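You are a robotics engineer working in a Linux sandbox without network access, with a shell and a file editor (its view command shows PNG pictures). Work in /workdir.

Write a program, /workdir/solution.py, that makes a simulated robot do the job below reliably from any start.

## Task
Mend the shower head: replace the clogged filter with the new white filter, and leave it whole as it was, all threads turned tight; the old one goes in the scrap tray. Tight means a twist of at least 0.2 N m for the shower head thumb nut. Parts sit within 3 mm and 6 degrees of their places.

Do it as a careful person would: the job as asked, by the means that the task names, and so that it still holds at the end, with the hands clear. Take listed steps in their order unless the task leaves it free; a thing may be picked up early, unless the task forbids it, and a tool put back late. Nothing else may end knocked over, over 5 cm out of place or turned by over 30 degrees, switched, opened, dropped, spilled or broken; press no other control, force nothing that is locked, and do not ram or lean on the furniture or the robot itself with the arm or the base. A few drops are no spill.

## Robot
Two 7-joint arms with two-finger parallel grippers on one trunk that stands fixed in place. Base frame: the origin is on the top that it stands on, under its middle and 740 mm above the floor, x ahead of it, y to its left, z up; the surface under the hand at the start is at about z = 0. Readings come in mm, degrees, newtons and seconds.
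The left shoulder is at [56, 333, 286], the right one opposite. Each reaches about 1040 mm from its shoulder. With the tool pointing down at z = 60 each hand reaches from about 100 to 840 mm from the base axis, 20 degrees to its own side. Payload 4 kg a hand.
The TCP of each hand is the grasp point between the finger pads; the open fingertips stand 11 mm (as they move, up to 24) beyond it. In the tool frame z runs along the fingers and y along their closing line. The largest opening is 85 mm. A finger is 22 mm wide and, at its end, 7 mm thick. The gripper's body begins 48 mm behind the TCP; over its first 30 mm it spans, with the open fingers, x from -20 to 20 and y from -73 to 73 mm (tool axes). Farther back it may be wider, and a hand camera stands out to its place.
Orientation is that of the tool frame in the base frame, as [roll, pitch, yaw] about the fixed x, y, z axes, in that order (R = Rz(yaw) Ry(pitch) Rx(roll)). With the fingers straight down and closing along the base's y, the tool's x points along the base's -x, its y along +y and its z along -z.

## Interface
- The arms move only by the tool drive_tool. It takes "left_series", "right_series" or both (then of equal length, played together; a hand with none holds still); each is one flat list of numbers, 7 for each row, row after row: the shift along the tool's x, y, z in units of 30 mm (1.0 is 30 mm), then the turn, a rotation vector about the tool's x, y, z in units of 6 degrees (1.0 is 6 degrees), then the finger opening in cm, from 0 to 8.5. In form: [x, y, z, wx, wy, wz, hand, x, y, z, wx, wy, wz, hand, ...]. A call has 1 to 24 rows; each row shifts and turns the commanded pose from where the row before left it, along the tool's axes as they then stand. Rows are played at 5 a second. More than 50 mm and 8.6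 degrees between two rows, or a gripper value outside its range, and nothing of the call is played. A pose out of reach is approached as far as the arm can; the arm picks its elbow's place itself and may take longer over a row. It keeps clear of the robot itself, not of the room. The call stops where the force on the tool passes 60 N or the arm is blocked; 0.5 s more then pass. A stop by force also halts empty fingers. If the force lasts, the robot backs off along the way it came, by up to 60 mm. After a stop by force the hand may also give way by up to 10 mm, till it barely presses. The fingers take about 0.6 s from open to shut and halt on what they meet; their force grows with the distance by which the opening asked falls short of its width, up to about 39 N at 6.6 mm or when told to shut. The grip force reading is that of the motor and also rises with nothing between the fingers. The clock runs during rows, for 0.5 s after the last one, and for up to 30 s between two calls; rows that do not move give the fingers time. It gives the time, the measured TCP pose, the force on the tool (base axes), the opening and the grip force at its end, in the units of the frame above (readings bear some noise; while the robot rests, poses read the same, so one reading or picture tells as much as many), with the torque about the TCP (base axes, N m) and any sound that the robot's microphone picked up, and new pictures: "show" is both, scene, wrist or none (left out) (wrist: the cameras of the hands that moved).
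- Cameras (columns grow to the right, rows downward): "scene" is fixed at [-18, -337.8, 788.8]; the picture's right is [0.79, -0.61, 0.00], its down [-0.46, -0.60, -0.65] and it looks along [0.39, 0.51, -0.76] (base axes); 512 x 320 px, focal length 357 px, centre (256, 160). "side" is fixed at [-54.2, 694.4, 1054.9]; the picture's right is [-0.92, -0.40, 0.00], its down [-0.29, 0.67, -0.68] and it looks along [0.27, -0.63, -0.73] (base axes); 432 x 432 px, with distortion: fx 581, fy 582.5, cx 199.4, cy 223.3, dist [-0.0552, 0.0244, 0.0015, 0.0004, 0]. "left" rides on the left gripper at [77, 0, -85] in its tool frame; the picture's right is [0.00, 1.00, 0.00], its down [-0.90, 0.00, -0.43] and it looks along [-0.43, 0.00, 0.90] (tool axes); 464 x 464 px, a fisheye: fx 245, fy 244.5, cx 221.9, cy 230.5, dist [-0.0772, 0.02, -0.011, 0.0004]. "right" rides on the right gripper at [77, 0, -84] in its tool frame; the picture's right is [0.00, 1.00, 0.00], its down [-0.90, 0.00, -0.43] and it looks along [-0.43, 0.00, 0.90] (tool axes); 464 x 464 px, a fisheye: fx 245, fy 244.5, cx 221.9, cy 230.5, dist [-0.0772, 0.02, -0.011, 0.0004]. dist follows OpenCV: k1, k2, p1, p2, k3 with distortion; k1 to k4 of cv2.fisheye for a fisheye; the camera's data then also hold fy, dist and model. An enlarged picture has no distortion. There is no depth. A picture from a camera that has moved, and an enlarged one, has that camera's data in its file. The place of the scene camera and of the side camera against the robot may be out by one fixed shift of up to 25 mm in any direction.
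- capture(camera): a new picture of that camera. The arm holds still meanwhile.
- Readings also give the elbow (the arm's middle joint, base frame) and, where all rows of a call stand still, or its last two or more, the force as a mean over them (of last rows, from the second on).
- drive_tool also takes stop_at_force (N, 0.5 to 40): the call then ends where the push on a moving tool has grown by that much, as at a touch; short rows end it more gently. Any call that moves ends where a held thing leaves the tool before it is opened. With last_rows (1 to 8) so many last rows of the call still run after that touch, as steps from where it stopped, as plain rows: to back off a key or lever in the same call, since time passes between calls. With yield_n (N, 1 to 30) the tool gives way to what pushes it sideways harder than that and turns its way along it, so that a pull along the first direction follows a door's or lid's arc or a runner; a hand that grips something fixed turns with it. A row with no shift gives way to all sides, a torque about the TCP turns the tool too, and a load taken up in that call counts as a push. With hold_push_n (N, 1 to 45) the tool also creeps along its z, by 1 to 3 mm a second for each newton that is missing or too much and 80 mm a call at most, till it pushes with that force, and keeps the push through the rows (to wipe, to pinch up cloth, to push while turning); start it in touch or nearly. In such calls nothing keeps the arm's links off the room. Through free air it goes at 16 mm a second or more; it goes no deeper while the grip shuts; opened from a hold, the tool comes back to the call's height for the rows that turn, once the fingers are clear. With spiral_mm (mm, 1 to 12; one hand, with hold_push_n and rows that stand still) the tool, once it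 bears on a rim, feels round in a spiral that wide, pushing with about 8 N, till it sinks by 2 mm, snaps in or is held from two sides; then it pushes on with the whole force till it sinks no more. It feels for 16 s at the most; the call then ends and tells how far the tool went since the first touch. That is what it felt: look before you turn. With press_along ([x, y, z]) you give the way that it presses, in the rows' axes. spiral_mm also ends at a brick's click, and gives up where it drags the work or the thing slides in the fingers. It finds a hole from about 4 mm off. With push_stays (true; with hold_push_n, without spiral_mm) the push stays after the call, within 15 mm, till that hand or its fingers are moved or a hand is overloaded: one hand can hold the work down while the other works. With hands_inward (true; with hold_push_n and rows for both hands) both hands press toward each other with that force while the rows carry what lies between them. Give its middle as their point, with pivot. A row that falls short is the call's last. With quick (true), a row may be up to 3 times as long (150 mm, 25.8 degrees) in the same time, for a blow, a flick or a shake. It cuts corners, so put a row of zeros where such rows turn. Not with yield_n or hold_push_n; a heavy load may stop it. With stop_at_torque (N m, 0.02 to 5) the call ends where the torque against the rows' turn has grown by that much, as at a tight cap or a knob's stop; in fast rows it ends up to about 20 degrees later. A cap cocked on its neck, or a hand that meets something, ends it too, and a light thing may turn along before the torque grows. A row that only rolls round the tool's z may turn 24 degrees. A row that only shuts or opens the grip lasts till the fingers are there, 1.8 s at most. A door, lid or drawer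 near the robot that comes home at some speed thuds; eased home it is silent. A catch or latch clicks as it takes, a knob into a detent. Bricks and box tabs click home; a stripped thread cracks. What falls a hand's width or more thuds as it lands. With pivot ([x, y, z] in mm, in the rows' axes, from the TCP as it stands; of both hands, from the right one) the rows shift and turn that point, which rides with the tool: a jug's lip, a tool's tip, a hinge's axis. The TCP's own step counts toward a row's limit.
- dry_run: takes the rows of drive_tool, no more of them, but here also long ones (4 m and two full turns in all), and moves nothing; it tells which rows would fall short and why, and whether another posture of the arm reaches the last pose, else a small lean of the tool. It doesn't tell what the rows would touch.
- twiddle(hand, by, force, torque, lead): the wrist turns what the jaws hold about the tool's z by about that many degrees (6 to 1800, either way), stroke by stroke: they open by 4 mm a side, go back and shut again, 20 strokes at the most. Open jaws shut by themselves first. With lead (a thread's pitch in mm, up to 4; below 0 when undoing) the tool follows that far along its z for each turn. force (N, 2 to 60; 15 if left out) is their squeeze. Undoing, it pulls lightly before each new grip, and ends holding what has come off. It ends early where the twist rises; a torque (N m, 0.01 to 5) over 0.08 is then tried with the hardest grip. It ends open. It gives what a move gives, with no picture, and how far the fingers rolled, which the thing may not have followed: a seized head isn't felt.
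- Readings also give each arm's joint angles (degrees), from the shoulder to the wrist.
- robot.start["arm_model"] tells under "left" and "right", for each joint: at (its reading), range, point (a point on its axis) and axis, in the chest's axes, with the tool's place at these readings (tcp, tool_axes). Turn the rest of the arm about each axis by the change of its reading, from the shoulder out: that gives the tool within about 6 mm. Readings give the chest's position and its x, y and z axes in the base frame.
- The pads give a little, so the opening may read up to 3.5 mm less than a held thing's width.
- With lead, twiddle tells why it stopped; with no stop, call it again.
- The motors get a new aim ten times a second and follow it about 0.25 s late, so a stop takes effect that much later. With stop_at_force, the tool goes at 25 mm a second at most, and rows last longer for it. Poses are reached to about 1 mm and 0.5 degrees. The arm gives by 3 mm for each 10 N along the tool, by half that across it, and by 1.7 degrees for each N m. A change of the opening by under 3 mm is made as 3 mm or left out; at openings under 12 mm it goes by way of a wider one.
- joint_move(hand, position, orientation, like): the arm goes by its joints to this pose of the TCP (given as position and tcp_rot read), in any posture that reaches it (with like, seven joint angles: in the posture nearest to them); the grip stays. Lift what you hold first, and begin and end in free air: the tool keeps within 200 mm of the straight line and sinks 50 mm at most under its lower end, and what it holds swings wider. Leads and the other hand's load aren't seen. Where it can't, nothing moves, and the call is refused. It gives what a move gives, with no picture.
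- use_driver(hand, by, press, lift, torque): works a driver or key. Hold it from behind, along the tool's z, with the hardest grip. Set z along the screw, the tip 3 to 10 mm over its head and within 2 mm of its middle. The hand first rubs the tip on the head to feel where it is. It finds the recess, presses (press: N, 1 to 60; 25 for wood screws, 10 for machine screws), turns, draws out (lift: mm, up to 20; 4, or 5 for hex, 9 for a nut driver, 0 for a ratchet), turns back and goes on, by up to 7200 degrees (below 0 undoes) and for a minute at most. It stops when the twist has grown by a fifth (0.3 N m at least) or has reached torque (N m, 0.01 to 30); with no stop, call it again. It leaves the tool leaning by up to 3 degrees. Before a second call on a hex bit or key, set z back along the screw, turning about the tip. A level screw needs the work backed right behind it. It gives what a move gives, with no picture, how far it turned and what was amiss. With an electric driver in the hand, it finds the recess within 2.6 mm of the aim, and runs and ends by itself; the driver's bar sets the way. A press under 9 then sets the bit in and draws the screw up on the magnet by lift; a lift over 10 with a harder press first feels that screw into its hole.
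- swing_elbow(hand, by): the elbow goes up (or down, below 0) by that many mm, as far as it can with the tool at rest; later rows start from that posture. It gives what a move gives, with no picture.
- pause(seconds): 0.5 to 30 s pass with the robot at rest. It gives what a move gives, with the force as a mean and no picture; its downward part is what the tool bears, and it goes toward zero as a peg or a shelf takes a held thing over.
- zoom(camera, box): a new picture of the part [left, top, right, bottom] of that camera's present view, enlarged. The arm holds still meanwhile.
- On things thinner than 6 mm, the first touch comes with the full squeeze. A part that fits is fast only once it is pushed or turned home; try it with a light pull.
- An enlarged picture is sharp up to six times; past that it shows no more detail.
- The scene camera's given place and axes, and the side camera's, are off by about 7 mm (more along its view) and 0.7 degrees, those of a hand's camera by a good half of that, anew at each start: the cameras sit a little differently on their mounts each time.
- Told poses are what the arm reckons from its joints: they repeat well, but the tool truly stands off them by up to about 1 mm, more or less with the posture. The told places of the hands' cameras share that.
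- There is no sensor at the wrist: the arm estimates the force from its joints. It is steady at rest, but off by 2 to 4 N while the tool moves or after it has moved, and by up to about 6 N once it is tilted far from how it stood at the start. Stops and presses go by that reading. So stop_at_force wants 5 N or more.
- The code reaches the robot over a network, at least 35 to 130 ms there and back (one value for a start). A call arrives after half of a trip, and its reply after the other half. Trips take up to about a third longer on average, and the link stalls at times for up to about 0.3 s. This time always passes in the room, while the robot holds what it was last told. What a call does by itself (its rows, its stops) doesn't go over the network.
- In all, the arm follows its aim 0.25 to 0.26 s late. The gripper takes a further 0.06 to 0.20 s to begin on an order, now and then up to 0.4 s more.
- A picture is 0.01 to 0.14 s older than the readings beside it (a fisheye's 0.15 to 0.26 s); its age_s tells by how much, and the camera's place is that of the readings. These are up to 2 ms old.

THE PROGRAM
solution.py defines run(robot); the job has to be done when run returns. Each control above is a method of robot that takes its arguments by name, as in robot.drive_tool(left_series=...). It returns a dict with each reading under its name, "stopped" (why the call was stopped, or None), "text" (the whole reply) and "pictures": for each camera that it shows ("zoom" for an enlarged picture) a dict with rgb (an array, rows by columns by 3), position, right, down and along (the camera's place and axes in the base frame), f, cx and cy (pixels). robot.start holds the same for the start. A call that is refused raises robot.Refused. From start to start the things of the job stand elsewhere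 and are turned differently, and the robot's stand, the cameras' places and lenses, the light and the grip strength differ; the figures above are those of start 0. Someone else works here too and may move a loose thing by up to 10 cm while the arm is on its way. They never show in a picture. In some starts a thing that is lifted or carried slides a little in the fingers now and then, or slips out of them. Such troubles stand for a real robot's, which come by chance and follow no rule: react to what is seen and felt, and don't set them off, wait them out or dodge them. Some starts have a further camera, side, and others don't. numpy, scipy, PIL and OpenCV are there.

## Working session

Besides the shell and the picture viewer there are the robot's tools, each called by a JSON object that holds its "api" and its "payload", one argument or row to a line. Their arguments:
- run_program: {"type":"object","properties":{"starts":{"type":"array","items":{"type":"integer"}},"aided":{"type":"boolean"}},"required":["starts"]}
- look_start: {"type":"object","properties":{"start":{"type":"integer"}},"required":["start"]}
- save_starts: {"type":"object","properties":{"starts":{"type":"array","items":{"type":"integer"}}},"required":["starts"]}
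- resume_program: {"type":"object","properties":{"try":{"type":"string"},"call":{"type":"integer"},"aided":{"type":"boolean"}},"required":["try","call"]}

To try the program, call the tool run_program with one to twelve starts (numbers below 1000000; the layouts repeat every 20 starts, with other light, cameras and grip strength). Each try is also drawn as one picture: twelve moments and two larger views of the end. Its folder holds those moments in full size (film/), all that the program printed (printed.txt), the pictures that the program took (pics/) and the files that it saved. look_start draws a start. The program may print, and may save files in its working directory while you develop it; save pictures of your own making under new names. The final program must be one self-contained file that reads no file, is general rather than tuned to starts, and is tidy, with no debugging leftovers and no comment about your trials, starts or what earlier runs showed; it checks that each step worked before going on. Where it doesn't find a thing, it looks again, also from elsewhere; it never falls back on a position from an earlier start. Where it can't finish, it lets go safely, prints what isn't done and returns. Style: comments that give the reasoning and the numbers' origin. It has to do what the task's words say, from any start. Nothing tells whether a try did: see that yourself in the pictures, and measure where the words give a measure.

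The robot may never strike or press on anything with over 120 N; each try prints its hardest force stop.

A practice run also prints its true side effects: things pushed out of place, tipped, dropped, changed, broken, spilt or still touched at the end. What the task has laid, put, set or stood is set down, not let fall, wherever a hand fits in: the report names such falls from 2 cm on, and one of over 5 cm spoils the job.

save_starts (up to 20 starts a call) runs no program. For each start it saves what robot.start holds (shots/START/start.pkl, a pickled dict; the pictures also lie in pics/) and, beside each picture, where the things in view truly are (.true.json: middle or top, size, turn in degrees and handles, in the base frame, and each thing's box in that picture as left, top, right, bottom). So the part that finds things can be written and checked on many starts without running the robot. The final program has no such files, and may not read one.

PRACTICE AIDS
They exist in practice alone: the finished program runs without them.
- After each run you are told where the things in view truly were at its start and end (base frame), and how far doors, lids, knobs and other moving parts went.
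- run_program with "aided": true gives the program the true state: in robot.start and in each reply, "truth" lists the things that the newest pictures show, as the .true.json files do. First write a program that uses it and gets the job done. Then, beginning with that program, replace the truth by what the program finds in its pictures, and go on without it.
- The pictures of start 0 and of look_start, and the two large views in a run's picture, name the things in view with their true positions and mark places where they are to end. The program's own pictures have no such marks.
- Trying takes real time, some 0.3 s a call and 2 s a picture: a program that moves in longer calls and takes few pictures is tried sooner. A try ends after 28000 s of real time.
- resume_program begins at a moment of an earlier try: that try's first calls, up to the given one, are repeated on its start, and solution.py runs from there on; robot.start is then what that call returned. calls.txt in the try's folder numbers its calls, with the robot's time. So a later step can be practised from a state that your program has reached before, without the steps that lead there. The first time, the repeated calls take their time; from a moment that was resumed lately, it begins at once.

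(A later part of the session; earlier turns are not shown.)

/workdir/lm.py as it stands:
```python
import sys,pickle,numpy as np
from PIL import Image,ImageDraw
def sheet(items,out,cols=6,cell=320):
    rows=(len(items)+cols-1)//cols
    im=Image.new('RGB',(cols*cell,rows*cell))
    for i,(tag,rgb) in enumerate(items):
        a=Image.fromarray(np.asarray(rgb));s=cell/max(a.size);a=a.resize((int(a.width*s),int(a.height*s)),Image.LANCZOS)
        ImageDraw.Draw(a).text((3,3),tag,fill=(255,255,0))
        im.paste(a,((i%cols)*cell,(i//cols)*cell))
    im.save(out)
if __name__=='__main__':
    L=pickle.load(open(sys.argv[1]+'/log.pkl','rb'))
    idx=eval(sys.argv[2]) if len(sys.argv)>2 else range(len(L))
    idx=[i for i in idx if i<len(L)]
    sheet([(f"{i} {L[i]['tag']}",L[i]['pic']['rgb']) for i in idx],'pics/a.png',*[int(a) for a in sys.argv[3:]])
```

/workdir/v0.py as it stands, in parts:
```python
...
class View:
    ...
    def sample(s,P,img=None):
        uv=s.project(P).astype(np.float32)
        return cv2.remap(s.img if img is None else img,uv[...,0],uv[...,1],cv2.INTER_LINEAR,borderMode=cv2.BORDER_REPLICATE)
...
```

```bash
cd /workdir && grep -v "joints allow\|head body\|^right_\|^chest\|^left_" runs/009_start10/printed.txt | cut -c1-170 | head -100; echo ======; grep -v "joints allow\|head body\|^right_\|^chest\|^left_" runs/009_start7/printed.txt | cut -c1-170 | sed -n 1,90p
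```

```text
H [330. 210. 108.] mode 2
shut t 16.7 yaw -150.0 z 127.9 cmdz 127.4 M [0.26, 0.0, 0.05] F [-0.4, -1.5, 1.3] [-0.42, -1.61, 1.2] w 26.0 41.0  []
clock: 16.7
loosen t 17.9 yaw -148.2 z 127.9 cmdz 127.4 M [0.21, 0.09, 0.06] F [-0.3, -1.7, 1.2] [-0.41, -1.54, 1.26] w 26.0 41.0  []
loosen t 19.1 yaw -146.1 z 127.9 cmdz 127.4 M [0.14, -0.15, -0.07] F [-2.1, -1.2, 1.5] [-1.99, -1.19, 1.48] w 26.0 40.8  []
loosen t 20.4 yaw -144.4 z 127.9 cmdz 127.4 M [0.23, -0.12, -0.09] F [-1.7, -2.0, 2.6] [-1.72, -1.99, 2.81] w 26.0 40.8  []
loosen t 21.6 yaw -142.1 z 127.9 cmdz 127.4 M [-0.1, -0.22, -0.07] F [-2.3, -0.1, 0.6] [-2.29, 0.0, 0.62] w 26.0 41.4  []
loosen t 22.9 yaw -140.3 z 127.9 cmdz 127.4 M [0.47, 0.01, -0.01] F [-2.2, -3.7, -0.1] [-2.67, -4.23, -0.05] w 26.0 41.6  []
loosen t 24.1 yaw -137.9 z 127.9 cmdz 127.4 M [0.1, -0.06, -0.01] F [-1.2, -0.6, 2.0] [-1.2, -0.99, 1.98] w 26.0 40.9  []
loosen t 25.3 yaw -136.0 z 127.9 cmdz 127.4 M [0.14, -0.14, -0.01] F [-1.9, -1.3, 1.8] [-1.86, -1.13, 1.77] w 26.0 40.7  []
loosen t 26.6 yaw -134.1 z 127.9 cmdz 127.4 M [-0.04, -0.15, 0.07] F [-1.5, 0.5, 0.4] [-1.33, 0.53, 0.61] w 26.0 41.3  []
loosen t 27.8 yaw -131.8 z 127.9 cmdz 127.4 M [-0.03, 0.1, 0.16] F [0.4, 0.0, 2.4] [0.43, 0.29, 2.22] w 26.0 41.3  []
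loosen t 29.7 yaw -130.2 z 128.0 cmdz 127.4 M [0.01, 0.18, -0.02] F [0.6, 0.6, -0.3] [-0.18, 0.37, 0.01] w 26.9 42.0  []
     shower head thumb nut [330.0, 209.0, 108.0] [27.0, 27.0, 14.0] -83.0 0 [101.0, 115.0]
     shower head thumb nut [332.0, 211.0, 116.0] [27.0, 27.0, 14.0] -98.0 1 [109.0, 123.0]
up t 127.0 yaw 90.0 z 148.1 cmdz 148.2 M [-0.09, 0.06, 0.08] F [-0.2, 0.8, 0.5] [-0.11, 0.63, 0.65] w 26.9 32.5  []
     shower head thumb nut [331.0, 212.0, 127.0] [27.0, 27.0, 14.0] -98.0 1 [120.0, 134.0]
down t 130.2 yaw 90.0 z 140.6 cmdz 140.2 M [0.33, -0.22, 0.27] F [-1.4, -2.0, -0.9] [-1.41, -2.0, -0.95] w 26.9 32.1  []
down t 131.7 yaw 90.0 z 139.5 cmdz 139.2 M [0.09, -0.01, 0.2] F [-0.4, -1.2, 0.8] [-0.5, -1.15, 0.78] w 26.9 32.4  []
down t 133.1 yaw 90.0 z 138.3 cmdz 138.2 M [0.22, 0.02, 0.12] F [-0.7, -1.9, 1.0] [-0.69, -1.54, 1.2] w 26.9 32.0  []
down t 134.6 yaw 90.0 z 136.7 cmdz 137.2 M [0.53, 0.32, 0.14] F [0.2, -3.2, -0.3] [0.24, -3.31, -0.23] w 26.9 32.6  []
down t 136.1 yaw 90.0 z 136.7 cmdz 136.2 M [0.53, 0.28, 0.14] F [0.3, -3.3, 1.3] [0.33, -3.41, 1.21] w 26.9 32.0  []
down t 137.5 yaw 90.0 z 136.6 cmdz 135.2 M [0.54, 0.32, 0.14] F [0.2, -3.5, 4.2] [0.17, -3.5, 4.16] w 26.9 32.2  []
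down t 139.0 yaw 90.0 z 136.6 cmdz 134.2 M [0.56, 0.34, 0.13] F [-0.3, -3.6, 7.2] [-0.35, -3.6, 7.16] w 26.9 32.4  []
down t 140.5 yaw 90.0 z 136.6 cmdz 133.2 M [0.58, 0.36, 0.12] F [-0.9, -3.8, 10.0] [-0.94, -3.72, 10.11] w 26.9 32.1  []
     shower head thumb nut [331.0, 211.0, 116.0] [27.0, 27.0, 14.0] -98.0 1 [108.0, 123.0]
turn t 144.0 yaw -149.9 z 134.5 cmdz 132.4 M [0.41, 0.02, 0.13] F [-0.6, 0.4, 4.9] None w 26.3 31.4  []
     shower head thumb nut [330.0, 210.0, 115.0] [27.0, 27.0, 14.0] 18.0 0 [108.0, 122.0]
shut t 150.0 yaw 90.1 z 134.2 cmdz 133.9 M [-0.14, 0.22, 0.11] F [0.7, 0.4, 0.0] [0.66, 0.38, 0.1] w 25.2 24.6  []
turn t 153.4 yaw -150.0 z 133.6 cmdz 133.1 M [-0.01, 0.31, 0.18] F [-1.9, 1.1, -0.1] None w 24.9 24.6  []
     shower head thumb nut [331.0, 211.0, 114.0] [27.0, 27.0, 14.0] 142.0 1 [107.0, 121.0]
shut t 158.7 yaw 90.1 z 133.2 cmdz 133.1 M [-0.18, -0.2, 0.12] F [-2.0, 1.5, -0.5] [-1.38, 1.3, -0.26] w 26.9 32.6  []
turn t 162.8 yaw -149.9 z 132.5 cmdz 132.3 M [-0.11, -0.09, 0.13] F [-0.1, 0.6, 0.1] None w 26.3 32.0  []
     shower head thumb nut [330.0, 210.0, 113.0] [27.0, 27.0, 14.0] -96.0 0 [106.0, 120.0]
shut t 169.3 yaw 90.1 z 133.0 cmdz 132.3 M [-0.08, -0.15, 0.06] F [-3.2, -0.5, 1.9] [-2.55, 0.11, 1.5] w 26.9 33.0  []
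turn t 173.2 yaw -150.2 z 132.3 cmdz 131.5 M [-0.05, 0.45, 0.25] F [-0.3, 0.5, -0.6] None w 26.9 33.0  []
     shower head thumb nut [331.0, 210.0, 112.0] [27.0, 27.0, 14.0] 24.0 0 [105.0, 119.0]
shut t 178.7 yaw 90.3 z 132.1 cmdz 131.5 M [0.14, -0.13, 0.05] F [-1.4, -0.2, 0.5] [-1.4, -0.19, 0.52] w 25.2 24.3  []
turn t 182.7 yaw -150.0 z 131.2 cmdz 130.7 M [-0.31, 0.11, 0.18] F [-0.9, 3.2, 1.4] None w 25.2 24.6  []
     shower head thumb nut [331.0, 210.0, 112.0] [27.0, 27.0, 14.0] 144.0 1 [104.0, 119.0]
shut t 188.2 yaw 90.0 z 130.8 cmdz 130.7 M [-0.2, -0.06, 0.03] F [0.0, 0.4, 1.6] [0.08, -0.1, 1.2] w 26.9 32.7  []
turn t 193.7 yaw -149.9 z 129.7 cmdz 129.9 M [0.16, 0.09, 0.15] F [-1.4, 0.2, 0.8] None w 26.3 31.7  []
     shower head thumb nut [330.0, 209.0, 111.0] [27.0, 27.0, 14.0] -93.0 0 [104.0, 118.0]
shut t 199.1 yaw 90.0 z 129.7 cmdz 129.9 M [0.02, -0.07, 0.11] F [-1.8, -0.4, 0.9] [-2.04, -0.35, 0.92] w 26.9 36.7  []
turn t 202.8 yaw -149.9 z 129.4 cmdz 129.1 M [0.1, 0.05, 0.15] F [0.1, 0.5, -1.4] None w 26.9 36.0  []
     shower head thumb nut [332.0, 210.0, 110.0] [27.0, 27.0, 14.0] 27.0 1 [103.0, 117.0]
shut t 208.0 yaw 90.0 z 129.8 cmdz 129.1 M [0.03, 0.17, 0.12] F [-2.1, -1.8, 1.9] [-1.93, -1.22, 1.41] w 24.9 24.2  []
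turn t 211.4 yaw -149.9 z 128.9 cmdz 128.3 M [0.13, 0.12, 0.12] F [-1.0, 0.0, 1.9] None w 24.9 24.2  []
     shower head thumb nut [331.0, 211.0, 109.0] [27.0, 27.0, 14.0] 143.0 1 [102.0, 116.0]
shut t 216.7 yaw 90.1 z 128.9 cmdz 128.3 M [-0.27, -0.13, 0.19] F [-1.2, 2.2, 1.5] [-0.74, 1.14, 1.26] w 26.9 32.4  []
turn t 220.0 yaw -149.9 z 128.1 cmdz 127.5 M [0.15, 0.03, 0.18] F [-2.4, 0.6, 0.4] None w 26.3 30.4  []
     shower head thumb nut [331.0, 210.0, 108.0] [27.0, 27.0, 14.0] -74.0 0 [101.0, 115.0]
twiddle t 237.5 yaw -5.6 z 127.8 cmdz 127.8 M [-0.18, -0.05, 0.05] F [-1.2, 1.1, 0.1] [-1.21, 1.09, 0.03] w 39.2 0.0 the twist at the wrist rose to the torque asked for [
clock: 237.5
fingers rolled: 42.0
strokes: 2
stopped: the twist at the wrist rose to the torque asked for
     shower head thumb nut [330.0, 210.0, 108.0] [27.0, 27.0, 14.0] -117.0 0 [101.0, 115.0]
twiddle t 249.5 yaw -15.3 z 127.8 cmdz 127.8 M [-0.09, 0.12, 0.1] F [-0.4, 1.0, 1.3] [-0.39, 0.97, 1.26] w 38.1 0.2 the twist at the wrist rose to the torque asked for []
clock: 249.5
fingers rolled: 2.0
strokes: 2
stopped: the twist at the wrist rose to the torque asked for
     shower head thumb nut [330.0, 210.0, 108.0] [27.0, 27.0, 14.0] -126.0 0 [101.0, 115.0]
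twiddle t 261.3 yaw -20.7 z 127.7 cmdz 127.7 M [-0.19, 0.06, 0.08] F [-0.4, 1.0, 1.3] [-0.4, 0.94, 1.32] w 38.1 0.1 the twist at the wrist rose to the torque asked for []
clock: 261.3
fingers rolled: 2.0
strokes: 2
stopped: the twist at the wrist rose to the torque asked for
     shower head thumb nut [330.0, 210.0, 108.0] [27.0, 27.0, 14.0] -131.0 0 [101.0, 115.0]
shut t 267.1 yaw 39.2 z 128.1 cmdz 127.7 M [0.17, -0.17, 0.16] F [-1.6, -0.9, 0.7] [-1.57, -0.79, 0.71] w 26.3 40.9  []
loosen t 268.4 yaw 41.3 z 128.1 cmdz 127.7 M [-0.1, -0.03, 0.11] F [-1.7, 1.0, -0.1] [-1.78, 0.88, 0.01] w 26.3 41.4  []
loosen t 269.8 yaw 43.1 z 128.0 cmdz 127.7 M [-0.08, 0.29, 0.02] F [1.0, 0.7, 2.2] [1.07, 1.03, 2.08] w 26.3 40.9  []
loosen t 271.0 yaw 45.1 z 128.0 cmdz 127.7 M [-0.07, 0.2, 0.02] F [1.5, 0.4, 1.5] [1.46, 0.48, 1.57] w 26.3 40.6  []
loosen t 272.3 yaw 46.6 z 128.0 cmdz 127.7 M [0.25, 0.13, -0.32] F [0.3, -1.8, 1.0] [0.38, -1.48, 0.86] w 26.3 41.9  []
loosen t 273.6 yaw 48.3 z 128.0 cmdz 127.7 M [0.13, -0.17, -0.43] F [-1.9, 0.2, 1.4] [-1.9, 0.19, 1.35] w 26.3 42.2  []
loosen t 274.8 yaw 50.2 z 128.0 cmdz 127.7 M [0.07, 0.0, -0.4] F [-1.0, 0.5, 1.2] [-0.95, 0.61, 1.32] w 26.9 41.7  []
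loosen t 276.0 yaw 52.2 z 128.0 cmdz 127.7 M [0.09, 0.33, -0.32] F [1.0, 0.4, 2.3] [0.99, 0.35, 2.2] w 26.9 41.8  []
loosen t 277.3 yaw 54.7 z 128.0 cmdz 127.7 M [-0.08, 0.18, -0.32] F [0.0, 1.2, 1.5] [-0.31, 1.32, 1.37] w 26.9 41.4  []
loosen t 278.5 yaw 56.6 z 128.0 cmdz 127.7 M [0.02, 0.08, -0.24] F [-0.3, 0.2, 1.9] [-0.32, 0.13, 1.9] w 26.9 41.7  []
loosen t 279.8 yaw 58.5 z 128.0 cmdz 127.7 M [0.28, -0.17, -0.17] F [-4.1, -0.2, 0.5] [-3.23, -1.78, 0.87] w 26.9 41.7  []
     shower head thumb nut [330.0, 209.0, 108.0] [27.0, 27.0, 14.0] -122.0 0 [101.0, 115.0]
     white filter [450.0, 42.0, 15.0] [40.0, 38.0, 12.0] -34.0 0 [9.0, 21.0]
     spray face [331.0, 210.0, 81.0] [56.0, 55.0, 40.0] -87.0 0 [61.0, 101.0]
     shower head thumb nut [330.0, 209.0, 108.0] [27.0, 27.0, 14.0] -122.0 0 [101.0, 115.0]
======
H [330. 160. 108.] mode 1
shut t 15.6 yaw -150.3 z 127.7 cmdz 127.5 M [-0.15, -0.05, 0.24] F [0.4, 1.2, -0.5] [0.38, 1.23, -0.56] w 25.6 27.8  []
clock: 15.6
loosen t 16.9 yaw -148.6 z 127.7 cmdz 127.5 M [-0.03, -0.09, 0.3] F [0.1, 1.1, -0.5] [0.13, 1.17, -0.49] w 25.6 28.0  []
loosen t 18.1 yaw -146.3 z 127.7 cmdz 127.5 M [-0.02, -0.26, 0.11] F [-0.5, 1.0, -0.7] [-0.46, 1.08, -0.52] w 25.6 29.0  []
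loosen t 19.3 yaw -144.5 z 127.7 cmdz 127.5 M [-0.19, -0.2, 0.11] F [-0.6, 1.1, -0.5] [-0.68, 1.0, -0.48] w 25.6 28.2  []
loosen t 20.6 yaw -142.3 z 127.7 cmdz 127.5 M [-0.14, -0.11, 0.11] F [-0.3, 0.9, -0.9] [-0.23, 0.98, -0.76] w 25.6 27.9  []
loosen t 21.9 yaw -140.4 z 127.7 cmdz 127.5 M [-0.16, -0.08, 0.14] F [0.0, 1.5, -0.8] [0.07, 1.53, -0.79] w 25.2 27.1  []
loosen t 23.1 yaw -138.2 z 127.7 cmdz 127.5 M [-0.2, 0.0, 0.09] F [0.7, 1.5, -0.9] [0.79, 1.49, -0.83] w 25.2 26.9  []
loosen t 24.4 yaw -136.5 z 127.7 cmdz 127.5 M [-0.3, 0.08, 0.15] F [0.8, 1.4, -0.8] [0.84, 1.3, -0.79] w 25.2 27.1  []
loosen t 25.6 yaw -134.2 z 127.7 cmdz 127.5 M [-0.25, 0.07, 0.27] F [0.4, 1.4, -0.8] [0.44, 1.44, -0.73] w 25.2 27.1  []
loosen t 26.9 yaw -132.1 z 127.7 cmdz 127.5 M [-0.11, 0.08, 0.22] F [0.1, 1.4, -1.0] [0.03, 1.38, -1.09] w 25.2 26.9  []
loosen t 28.1 yaw -130.3 z 127.7 cmdz 127.5 M [-0.14, 0.13, 0.25] F [0.1, 1.5, -0.6] [0.13, 1.58, -0.69] w 25.2 26.6  []
     shower head thumb nut [330.0, 160.0, 108.0] [27.0, 27.0, 14.0] -65.0 0 [101.0, 115.0]
     shower head thumb nut [330.0, 160.0, 115.0] [27.0, 27.0, 14.0] 138.0 0 [108.0, 123.0]
up t 127.8 yaw 89.6 z 148.6 cmdz 148.3 M [0.02, 0.15, 0.11] F [0.4, 0.4, -2.2] [0.4, 0.38, -2.12] w 26.6 29.5  []
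     shower head thumb nut [330.0, 160.0, 128.0] [27.0, 27.0, 14.0] 138.0 0 [120.0, 135.0]
down t 131.0 yaw 89.6 z 140.3 cmdz 140.3 M [-0.07, -0.19, 0.24] F [-0.7, 0.5, -2.0] [-0.67, 0.53, -2.02] w 26.6 29.1  []
down t 132.5 yaw 89.6 z 139.5 cmdz 139.3 M [-0.13, -0.14, 0.24] F [-0.5, 0.6, -1.7] [-0.53, 0.66, -1.79] w 26.6 29.4  []
down t 133.9 yaw 89.6 z 138.1 cmdz 138.3 M [-0.13, -0.14, 0.27] F [-0.8, 0.2, -1.5] [-0.82, 0.17, -1.53] w 26.6 29.9  []
down t 135.4 yaw 89.6 z 136.6 cmdz 137.3 M [-0.2, -0.08, 0.29] F [-0.9, 0.5, -3.4] [-0.9, 0.27, -2.85] w 26.6 29.0  []
down t 136.8 yaw 89.6 z 136.6 cmdz 136.3 M [-0.19, -0.12, 0.3] F [-1.0, 0.4, -1.1] [-1.12, 0.44, -1.67] w 26.6 29.3  []
down t 138.3 yaw 89.5 z 136.6 cmdz 135.3 M [-0.2, -0.09, 0.31] F [-1.6, 0.6, 1.9] [-1.78, 0.46, 1.97] w 26.6 29.6  []
down t 139.7 yaw 89.5 z 136.6 cmdz 134.3 M [-0.18, -0.07, 0.31] F [-1.9, 0.8, 4.6] [-1.96, 0.78, 4.55] w 26.6 29.5  []
down t 141.1 yaw 89.5 z 136.6 cmdz 133.3 M [-0.17, -0.05, 0.3] F [-2.4, 1.0, 7.4] [-2.42, 0.98, 7.42] w 26.6 28.8  []
     shower head thumb nut [331.0, 160.0, 115.0] [27.0, 27.0, 14.0] 138.0 0 [108.0, 123.0]
turn t 144.7 yaw -150.4 z 133.2 cmdz 132.5 M [-0.04, 0.01, 0.29] F [-1.8, -0.2, -2.1] None w 25.2 21.2  []
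     shower head thumb nut [332.0, 161.0, 115.0] [27.0, 27.0, 14.0] -82.0 1 [108.0, 122.0]
shut t 150.1 yaw 90.0 z 134.4 cmdz 134.0 M [0.14, -0.07, 0.21] F [-0.7, -0.8, -0.5] [-0.59, -0.74, -0.56] w 26.6 27.3  []
turn t 154.7 yaw -150.4 z 133.0 cmdz 133.2 M [0.01, -0.1, 0.32] F [-2.0, -0.2, -1.0] None w 25.2 21.0  []
     shower head thumb nut [331.0, 160.0, 114.0] [27.0, 27.0, 14.0] 53.0 0 [107.0, 121.0]
shut t 160.3 yaw 89.9 z 133.9 cmdz 133.2 M [-0.02, -0.28, 0.29] F [-1.8, 0.2, 0.7] [-1.72, 0.18, 0.12] w 26.6 27.7  []
turn t 163.7 yaw -150.5 z 132.8 cmdz 132.4 M [0.2, 0.08, 0.19] F [-0.4, 0.8, -1.1] None w 25.2 20.8  []
     shower head thumb nut [332.0, 160.0, 114.0] [27.0, 27.0, 14.0] -172.0 1 [107.0, 121.0]
shut t 169.0 yaw 89.8 z 132.3 cmdz 132.4 M [-0.14, 0.05, 0.07] F [-0.4, 0.2, -1.6] [-0.38, 0.26, -1.61] w 26.6 27.3  []
turn t 172.3 yaw -28.9 z 131.4 cmdz 131.4 M [-0.09, -0.1, 0.27] F [-0.7, 0.3, -0.3] None w 25.2 20.6 stopped in row 6 (left hand): the torque grew by the amount asked; th
     shower head thumb nut [331.0, 159.0, 113.0] [27.0, 27.0, 14.0] 85.0 1 [106.0, 120.0]
shut t 178.5 yaw -148.8 z 131.7 cmdz 131.4 M [-0.02, -0.23, 0.33] F [-0.5, 0.7, -2.7] [-0.43, 0.64, -2.59] w 26.3 27.8  []
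turn t 182.7 yaw -28.9 z 130.0 cmdz 130.6 M [-0.1, 0.13, 0.24] F [0.0, 0.0, -1.7] None w 24.8 21.0  []
     shower head thumb nut [330.0, 160.0, 112.0] [27.0, 27.0, 14.0] -141.0 1 [105.0, 120.0]
shut t 188.9 yaw -148.8 z 131.9 cmdz 130.6 M [-0.14, -0.15, 0.24] F [-0.9, 0.4, 1.3] [-0.49, 0.16, -0.58] w 26.3 27.7  []
turn t 192.4 yaw -28.8 z 129.9 cmdz 129.8 M [0.06, -0.13, 0.24] F [-2.2, -0.4, -1.4] None w 24.8 20.7  []
     shower head thumb nut [331.0, 159.0, 111.0] [27.0, 27.0, 14.0] -6.0 1 [104.0, 119.0]
shut t 198.2 yaw -148.9 z 129.7 cmdz 129.8 M [-0.03, -0.01, 0.08] F [-0.2, -0.5, -0.4] [-0.23, -0.32, -0.38] w 26.6 27.1  []
turn t 202.4 yaw 64.0 z 128.0 cmdz 128.0 M [-0.01, 0.07, 0.23] F [-0.5, 0.2, -0.4] None w 24.8 20.6 stopped in row 8 (left hand): the torque grew by the amount asked; the
     shower head thumb nut [330.0, 161.0, 111.0] [27.0, 27.0, 14.0] -138.0 0 [104.0, 118.0]
shut t 206.4 yaw -127.4 z 127.8 cmdz 128.0 M [0.16, 0.08, 0.35] F [0.5, -0.2, -1.2] None w 36.0 0.0  []
turn t 210.0 yaw -7.3 z 126.8 cmdz 127.2 M [-0.15, -0.04, 0.15] F [-0.9, 0.7, -2.3] None w 26.6 27.7  []
     shower head thumb nut [331.0, 160.0, 110.0] [27.0, 27.0, 14.0] -8.0 0 [103.0, 118.0]
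shut t 215.5 yaw -127.5 z 127.2 cmdz 127.2 M [0.04, 0.28, 0.42] F [0.1, -0.3, -0.5] [0.12, -0.24, -0.5] w 25.2 20.6  []
turn t 220.1 yaw -7.6 z 126.1 cmdz 126.4 M [-0.19, -0.07, 0.17] F [-1.0, 1.0, -0.6] None w 24.8 20.6  []
     shower head thumb nut [330.0, 160.0, 109.0] [27.0, 27.0, 14.0] 106.0 0 [102.0, 116.0]
shut t 226.7 yaw -127.2 z 126.5 cmdz 126.4 M [-0.12, 0.09, 0.31] F [-0.1, 0.9, -1.3] [-0.09, 0.94, -1.33] w 26.6 28.0  []
turn t 228.9 yaw 174.8 z 126.0 cmdz 126.0 M [-0.13, 0.06, 0.29] F [0.4, 0.9, -1.5] None w 24.8 21.6 stopped in row 6 (left hand): the torque grew by the amount asked; the
     shower head thumb nut [330.0, 161.0, 109.0] [27.0, 27.0, 14.0] 62.0 0 [102.0, 116.0]
hard t 231.4 yaw 174.9 z 126.1 cmdz 126.0 M [-0.16, 0.05, 0.31] F [0.4, 0.6, -1.4] [0.47, 0.6, -1.31] w 24.8 45.4  []
more t 232.6 yaw 173.0 z 126.0 cmdz 126.0 M [-0.07, 0.09, 0.27] F [0.5, 0.7, -1.3] [0.57, 0.76, -1.26] w 24.8 44.9  []
more t 233.9 yaw 170.8 z 126.0 cmdz 126.0 M [-0.11, 0.07, 0.22] F [0.5, 1.0, -1.6] [0.6, 1.01, -1.46] w 24.8 44.9  []
more t 235.1 yaw 169.0 z 126.0 cmdz 126.0 M [-0.06, 0.03, 0.22] F [0.6, 0.8, -1.0] [0.61, 0.79, -0.89] w 24.8 45.0  []
more t 236.4 yaw 167.0 z 126.0 cmdz 126.0 M [-0.07, 0.03, 0.24] F [0.3, 0.6, -1.1] [0.26, 0.6, -1.13] w 24.8 44.8  []
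     shower head thumb nut [330.0, 161.0, 109.0] [27.0, 27.0, 14.0] 54.0 0 [102.0, 116.0]
more t 237.8 yaw 165.0 z 126.0 cmdz 126.0 M [-0.07, -0.03, 0.27] F [-0.3, 0.8, -1.6] [-0.2, 0.73, -1.46] w 24.8 44.6  []
more t 239.0 yaw 162.8 z 126.0 cmdz 126.0 M [0.04, -0.06, 0.25] F [-0.5, 0.6, -1.7] [-0.48, 0.65, -1.68] w 24.8 45.0  []
more t 240.2 yaw 161.0 z 126.0 cmdz 126.0 M [-0.12, -0.1, 0.23] F [-0.4, 1.0, -1.4] [-0.37, 0.91, -1.54] w 24.8 45.2  []
more t 241.5 yaw 158.7 z 126.0 cmdz 126.0 M [-0.07, -0.13, 0.29] F [-0.8, 0.4, -2.1] [-0.76, 0.3, -2.07] w 24.8 45.4  []
     shower head thumb nut [330.0, 161.0, 109.0] [27.0, 27.0, 14.0] 46.0 0 [102.0, 116.0]
open t 243.9 yaw 158.7 z 126.0 cmdz 126.0 M [-0.08, -0.14, 0.3] F [-0.8, 0.5, -2.3] [-0.77, 0.54, -2.31] w 35.6 0.0  []
     shower head thumb nut [330.0, 161.0, 109.0] [27.0, 27.0, 14.0] 46.0 0 [102.0, 116.0]
shut t 249.1 yaw -141.3 z 126.0 cmdz 126.0 M [-0.06, -0.04, 0.32] F [-0.7, 0.4, -0.1] [-0.77, 0.34, -0.11] w 26.6 37.2  []
loosen t 250.3 yaw -139.1 z 126.0 cmdz 126.0 M [-0.04, 0.02, 0.26] F [-1.2, 0.1, -0.3] [-1.15, -0.04, -0.18] w 26.6 36.9  []
loosen t 251.5 yaw -137.3 z 126.0 cmdz 126.0 M [-0.01, -0.03, 0.34] F [-1.0, 0.8, -0.1] [-1.1, 0.72, -0.08] w 26.6 37.2  []
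loosen t 252.8 yaw -135.3 z 126.0 cmdz 126.0 M [0.1, 0.0, 0.28] F [-1.0, 0.4, 0.0] [-1.02, 0.38, 0.04] w 26.6 37.0  []
loosen t 254.0 yaw -133.1 z 126.0 cmdz 126.0 M [-0.04, -0.09, 0.31] F [-1.7, 0.6, -0.3] [-1.64, 0.63, -0.4] w 26.6 36.8  []
loosen t 255.2 yaw -131.3 z 126.0 cmdz 126.0 M [-0.12, -0.11, 0.27] F [-1.4, 0.7, -0.1] [-1.43, 0.76, -0.07] w 26.6 37.1  []
loosen t 256.5 yaw -129.0 z 126.0 cmdz 126.0 M [-0.11, -0.14, 0.31] F [-1.7, 1.0, -0.1] [-1.8, 0.93, 0.12] w 26.6 37.3  []
loosen t 257.8 yaw -127.2 z 126.0 cmdz 126.0 M [-0.21, -0.1, 0.22] F [-0.8, 1.3, 0.2] [-0.98, 1.18, 0.3] w 26.6 37.2  []
loosen t 259.0 yaw -126.7 z 126.0 cmdz 126.0 M [-0.3, -0.07, 0.22] F [-1.4, -0.6, 0.5] [-1.1, -0.46, 0.47] w 26.6 37.3  []
loosen t 260.2 yaw -126.7 z 126.0 cmdz 126.0 M [-0.36, -0.23, 0.22] F [0.0, -0.6, 0.3] [-0.05, -0.79, 0.3] w 26.3 37.4  []
loosen t 261.5 yaw -126.2 z 126.4 cmdz 126.0 M [-0.39, -0.25, 0.2] F [0.6, -1.0, 0.0] [0.62, -1.18, -0.03] w 26.3 37.0  []
     shower head thumb nut [330.0, 162.0, 109.0] [27.0, 27.0, 14.0] 62.0 1 [102.0, 117.0]
     white filter [415.0, -55.0, 15.0] [40.0, 38.0, 12.0] -5.0 0 [9.0, 21.0]
     spray face [330.0, 160.0, 81.0] [56.0, 55.0, 40.0] -89.0 0 [61.0, 101.0]
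     shower head thumb nut [330.0, 160.0, 109.0] [27.0, 27.0, 14.0] 62.0 0 [102.0, 116.0]
```

```bash
cd /workdir && cat > p0.py <<'EOF'
from v0 import *
from lm import sheet
import sys
items=[]
for i in range(20):
    S=pickle.load(open(f'shots/{i}/start.pkl','rb'))
    for cam in [sys.argv[1]]:
        v=View(S['pictures'][cam])
        X,Y=np.meshgrid(np.arange(700,50,-2.),np.arange(750,-400,-2.),indexing='ij')
        P=np.stack([X,Y,0*X+9],-1)
        items.append((f'{i} {cam} {S[cam+"_position"]}',v.sample(P).astype(np.uint8)))
from PIL import Image,ImageDraw
h,w=items[0][1].shape[:2]
im=Image.new('RGB',(4*w,5*h))
for k,(t,a) in enumerate(items):
    a=Image.fromarray(a);ImageDraw.Draw(a).text((3,3),t,fill=(255,255,0));im.paste(a,(k%4*w,k//4*h))
im.resize((im.width*5//6,im.height*5//6)).save('pics/a.png')
EOF
python p0.py right; cp pics/a.png pics/b.png; python p0.py left; python - <<'EOF'
import pickle
S=pickle.load(open('/workdir/shots/0/start.pkl','rb'))
print(S.keys()); print({k:v for k,v in S['pictures']['left'].items() if k!='rgb'})
EOF
```

```text
dict_keys(['stopped', 'text', 'clock', 'left_position', 'left_tcp_rot', 'left_contact_force', 'left_moment', 'left_width', 'left_grip_force', 'left_joint angles', 'left_elbow', 'right_position', 'right_tcp_rot', 'right_contact_force', 'right_moment', 'right_width', 'right_grip_force', 'right_joint angles', 'right_elbow', 'chest position', 'chest axes', 'pictures', 'arm_model'])
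{'position': array([359.7, 325.2, 424.6]), 'right': array([-9.0e-04,  1.0e+00, -2.4e-03]), 'down': array([0.9015, 0.0019, 0.4329]), 'along': array([ 0.4329, -0.0018, -0.9015]), 'f': 245.0, 'cx': 221.9, 'cy': 230.5, 'fy': 244.5, 'dist': array([-0.0772,  0.02  , -0.011 ,  0.0004]), 'model': 'fisheye', 'age_s': 0.158}
```

View /workdir/pics/b.png

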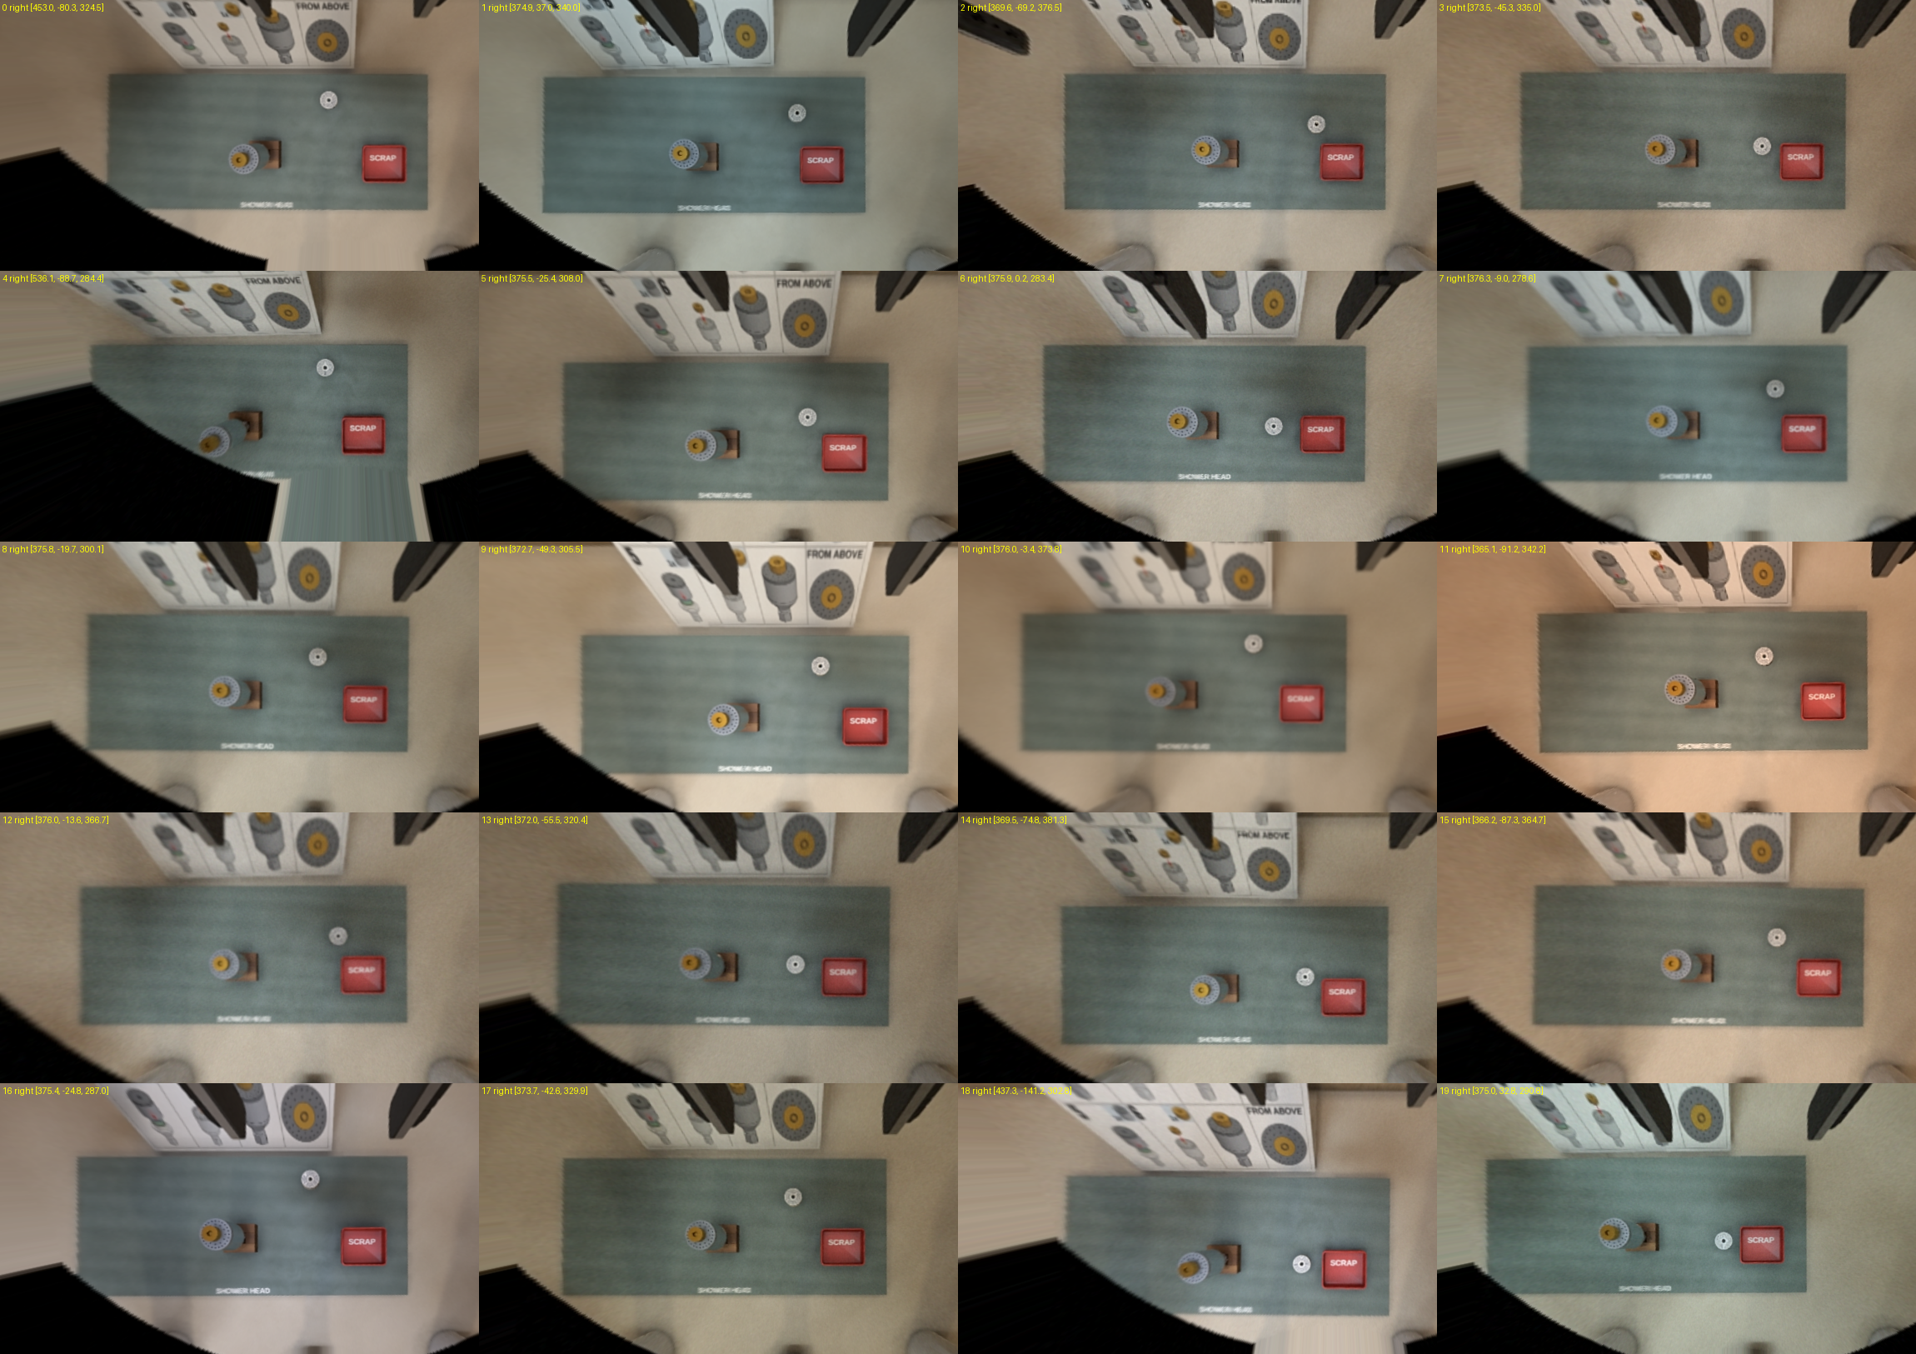

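View /workdir/pics/a.png

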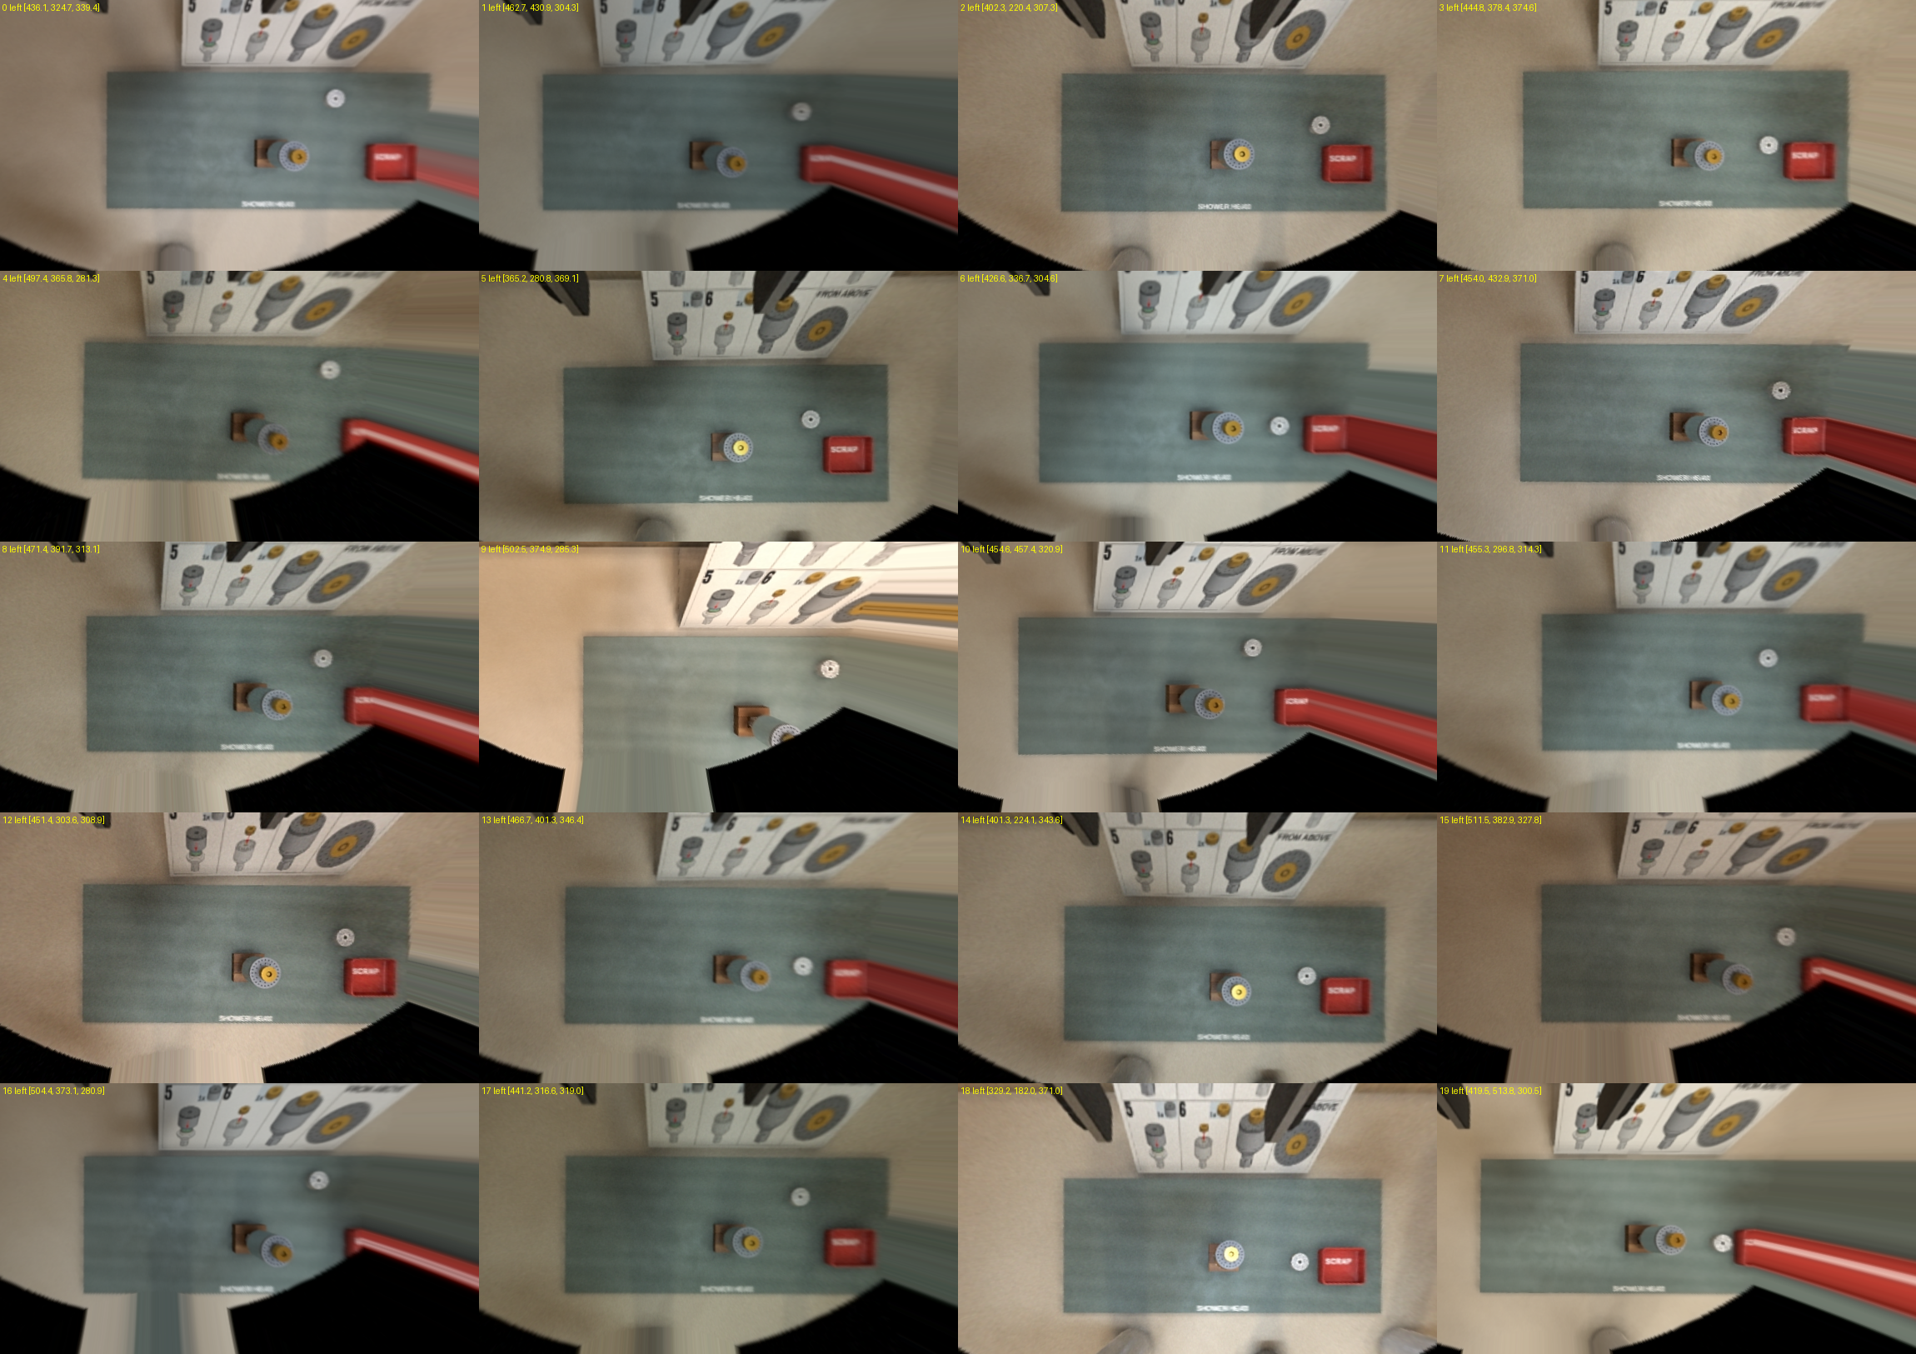

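```bash
cd /workdir && python lm.py runs/006_start5 "[12,13,14,17,18,19,22,23,24,27,28,29]" 4 464; cp pics/a.png pics/b.png;  python lm.py runs/006_start19 "[12,13,14,17,35,36,37,38,39,40,41,42]" 4 464; python - <<'EOF'
import pickle
for r in ['006_start5','006_start19','006_start18']:
    L=pickle.load(open(f'/workdir/runs/{r}/log.pkl','rb'));print(r,[(i,e['tag']) for i,e in enumerate(L) if i>10])
EOF
```

```text
006_start5 [(11, 'nut off'), (12, 'held2 nut'), (13, 'put nut'), (14, 'stack'), (15, 'over spray face'), (16, 'held spray face'), (17, 'held2 spray face'), (18, 'put spray face'), (19, 'stack'), (20, 'over swirl wheel'), (21, 'held swirl wheel'), (22, 'held2 swirl wheel'), (23, 'put swirl wheel'), (24, 'stack'), (25, 'over flow limiter'), (26, 'held flow limiter'), (27, 'held2 flow limiter'), (28, 'put flow limiter'), (29, 'stack'), (30, 'over clogged filter'), (31, 'held clogged filter'), (32, 'held2 clogged filter'), (33, 'put clogged filter'), (34, 'survey2'), (35, 'over white filter'), (36, 'held white filter'), (37, 'stud white filter'), (38, 'held3 white filter'), (39, 'held4 white filter')]
006_start19 [(11, 'nut off'), (12, 'held2 nut'), (13, 'put nut'), (14, 'stack'), (15, 'over spray face'), (16, 'held spray face'), (17, 'held2 spray face'), (18, 'put spray face'), (19, 'stack'), (20, 'over swirl wheel'), (21, 'held swirl wheel'), (22, 'held2 swirl wheel'), (23, 'put swirl wheel'), (24, 'stack'), (25, 'over flow limiter'), (26, 'held flow limiter'), (27, 'held2 flow limiter'), (28, 'put flow limiter'), (29, 'stack'), (30, 'over clogged filter'), (31, 'held clogged filter'), (32, 'held2 clogged filter'), (33, 'put clogged filter'), (34, 'survey2'), (35, 'over white filter'), (36, 'held white filter'), (37, 'stud white filter'), (38, 'held3 white filter'),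 (39, 'held4 white filter'), (40, 'seated white filter'), (41, 'over flow limiter'), (42, 'held flow limiter'), (43, 'stud flow limiter'), (44, 'held3 flow limiter'), (45, 'held4 flow limiter')]
006_start18 [(11, 'nut off'), (12, 'held2 nut'), (13, 'put nut'), (14, 'stack'), (15, 'over spray face'), (16, 'held spray face'), (17, 'held2 spray face'), (18, 'put spray face'), (19, 'stack'), (20, 'over swirl wheel'), (21, 'held swirl wheel'), (22, 'held2 swirl wheel'), (23, 'put swirl wheel'), (24, 'stack'), (25, 'over flow limiter'), (26, 'held flow limiter'), (27, 'held2 flow limiter'), (28, 'put flow limiter'), (29, 'stack'), (30, 'over clogged filter'), (31, 'held clogged filter'), (32, 'held2 clogged filter'), (33, 'put clogged filter'), (34, 'survey2'), (35, 'over white filter'), (36, 'held white filter'), (37, 'stud white filter'), (38, 'held3 white filter'), (39, 'held4 white filter')]
```

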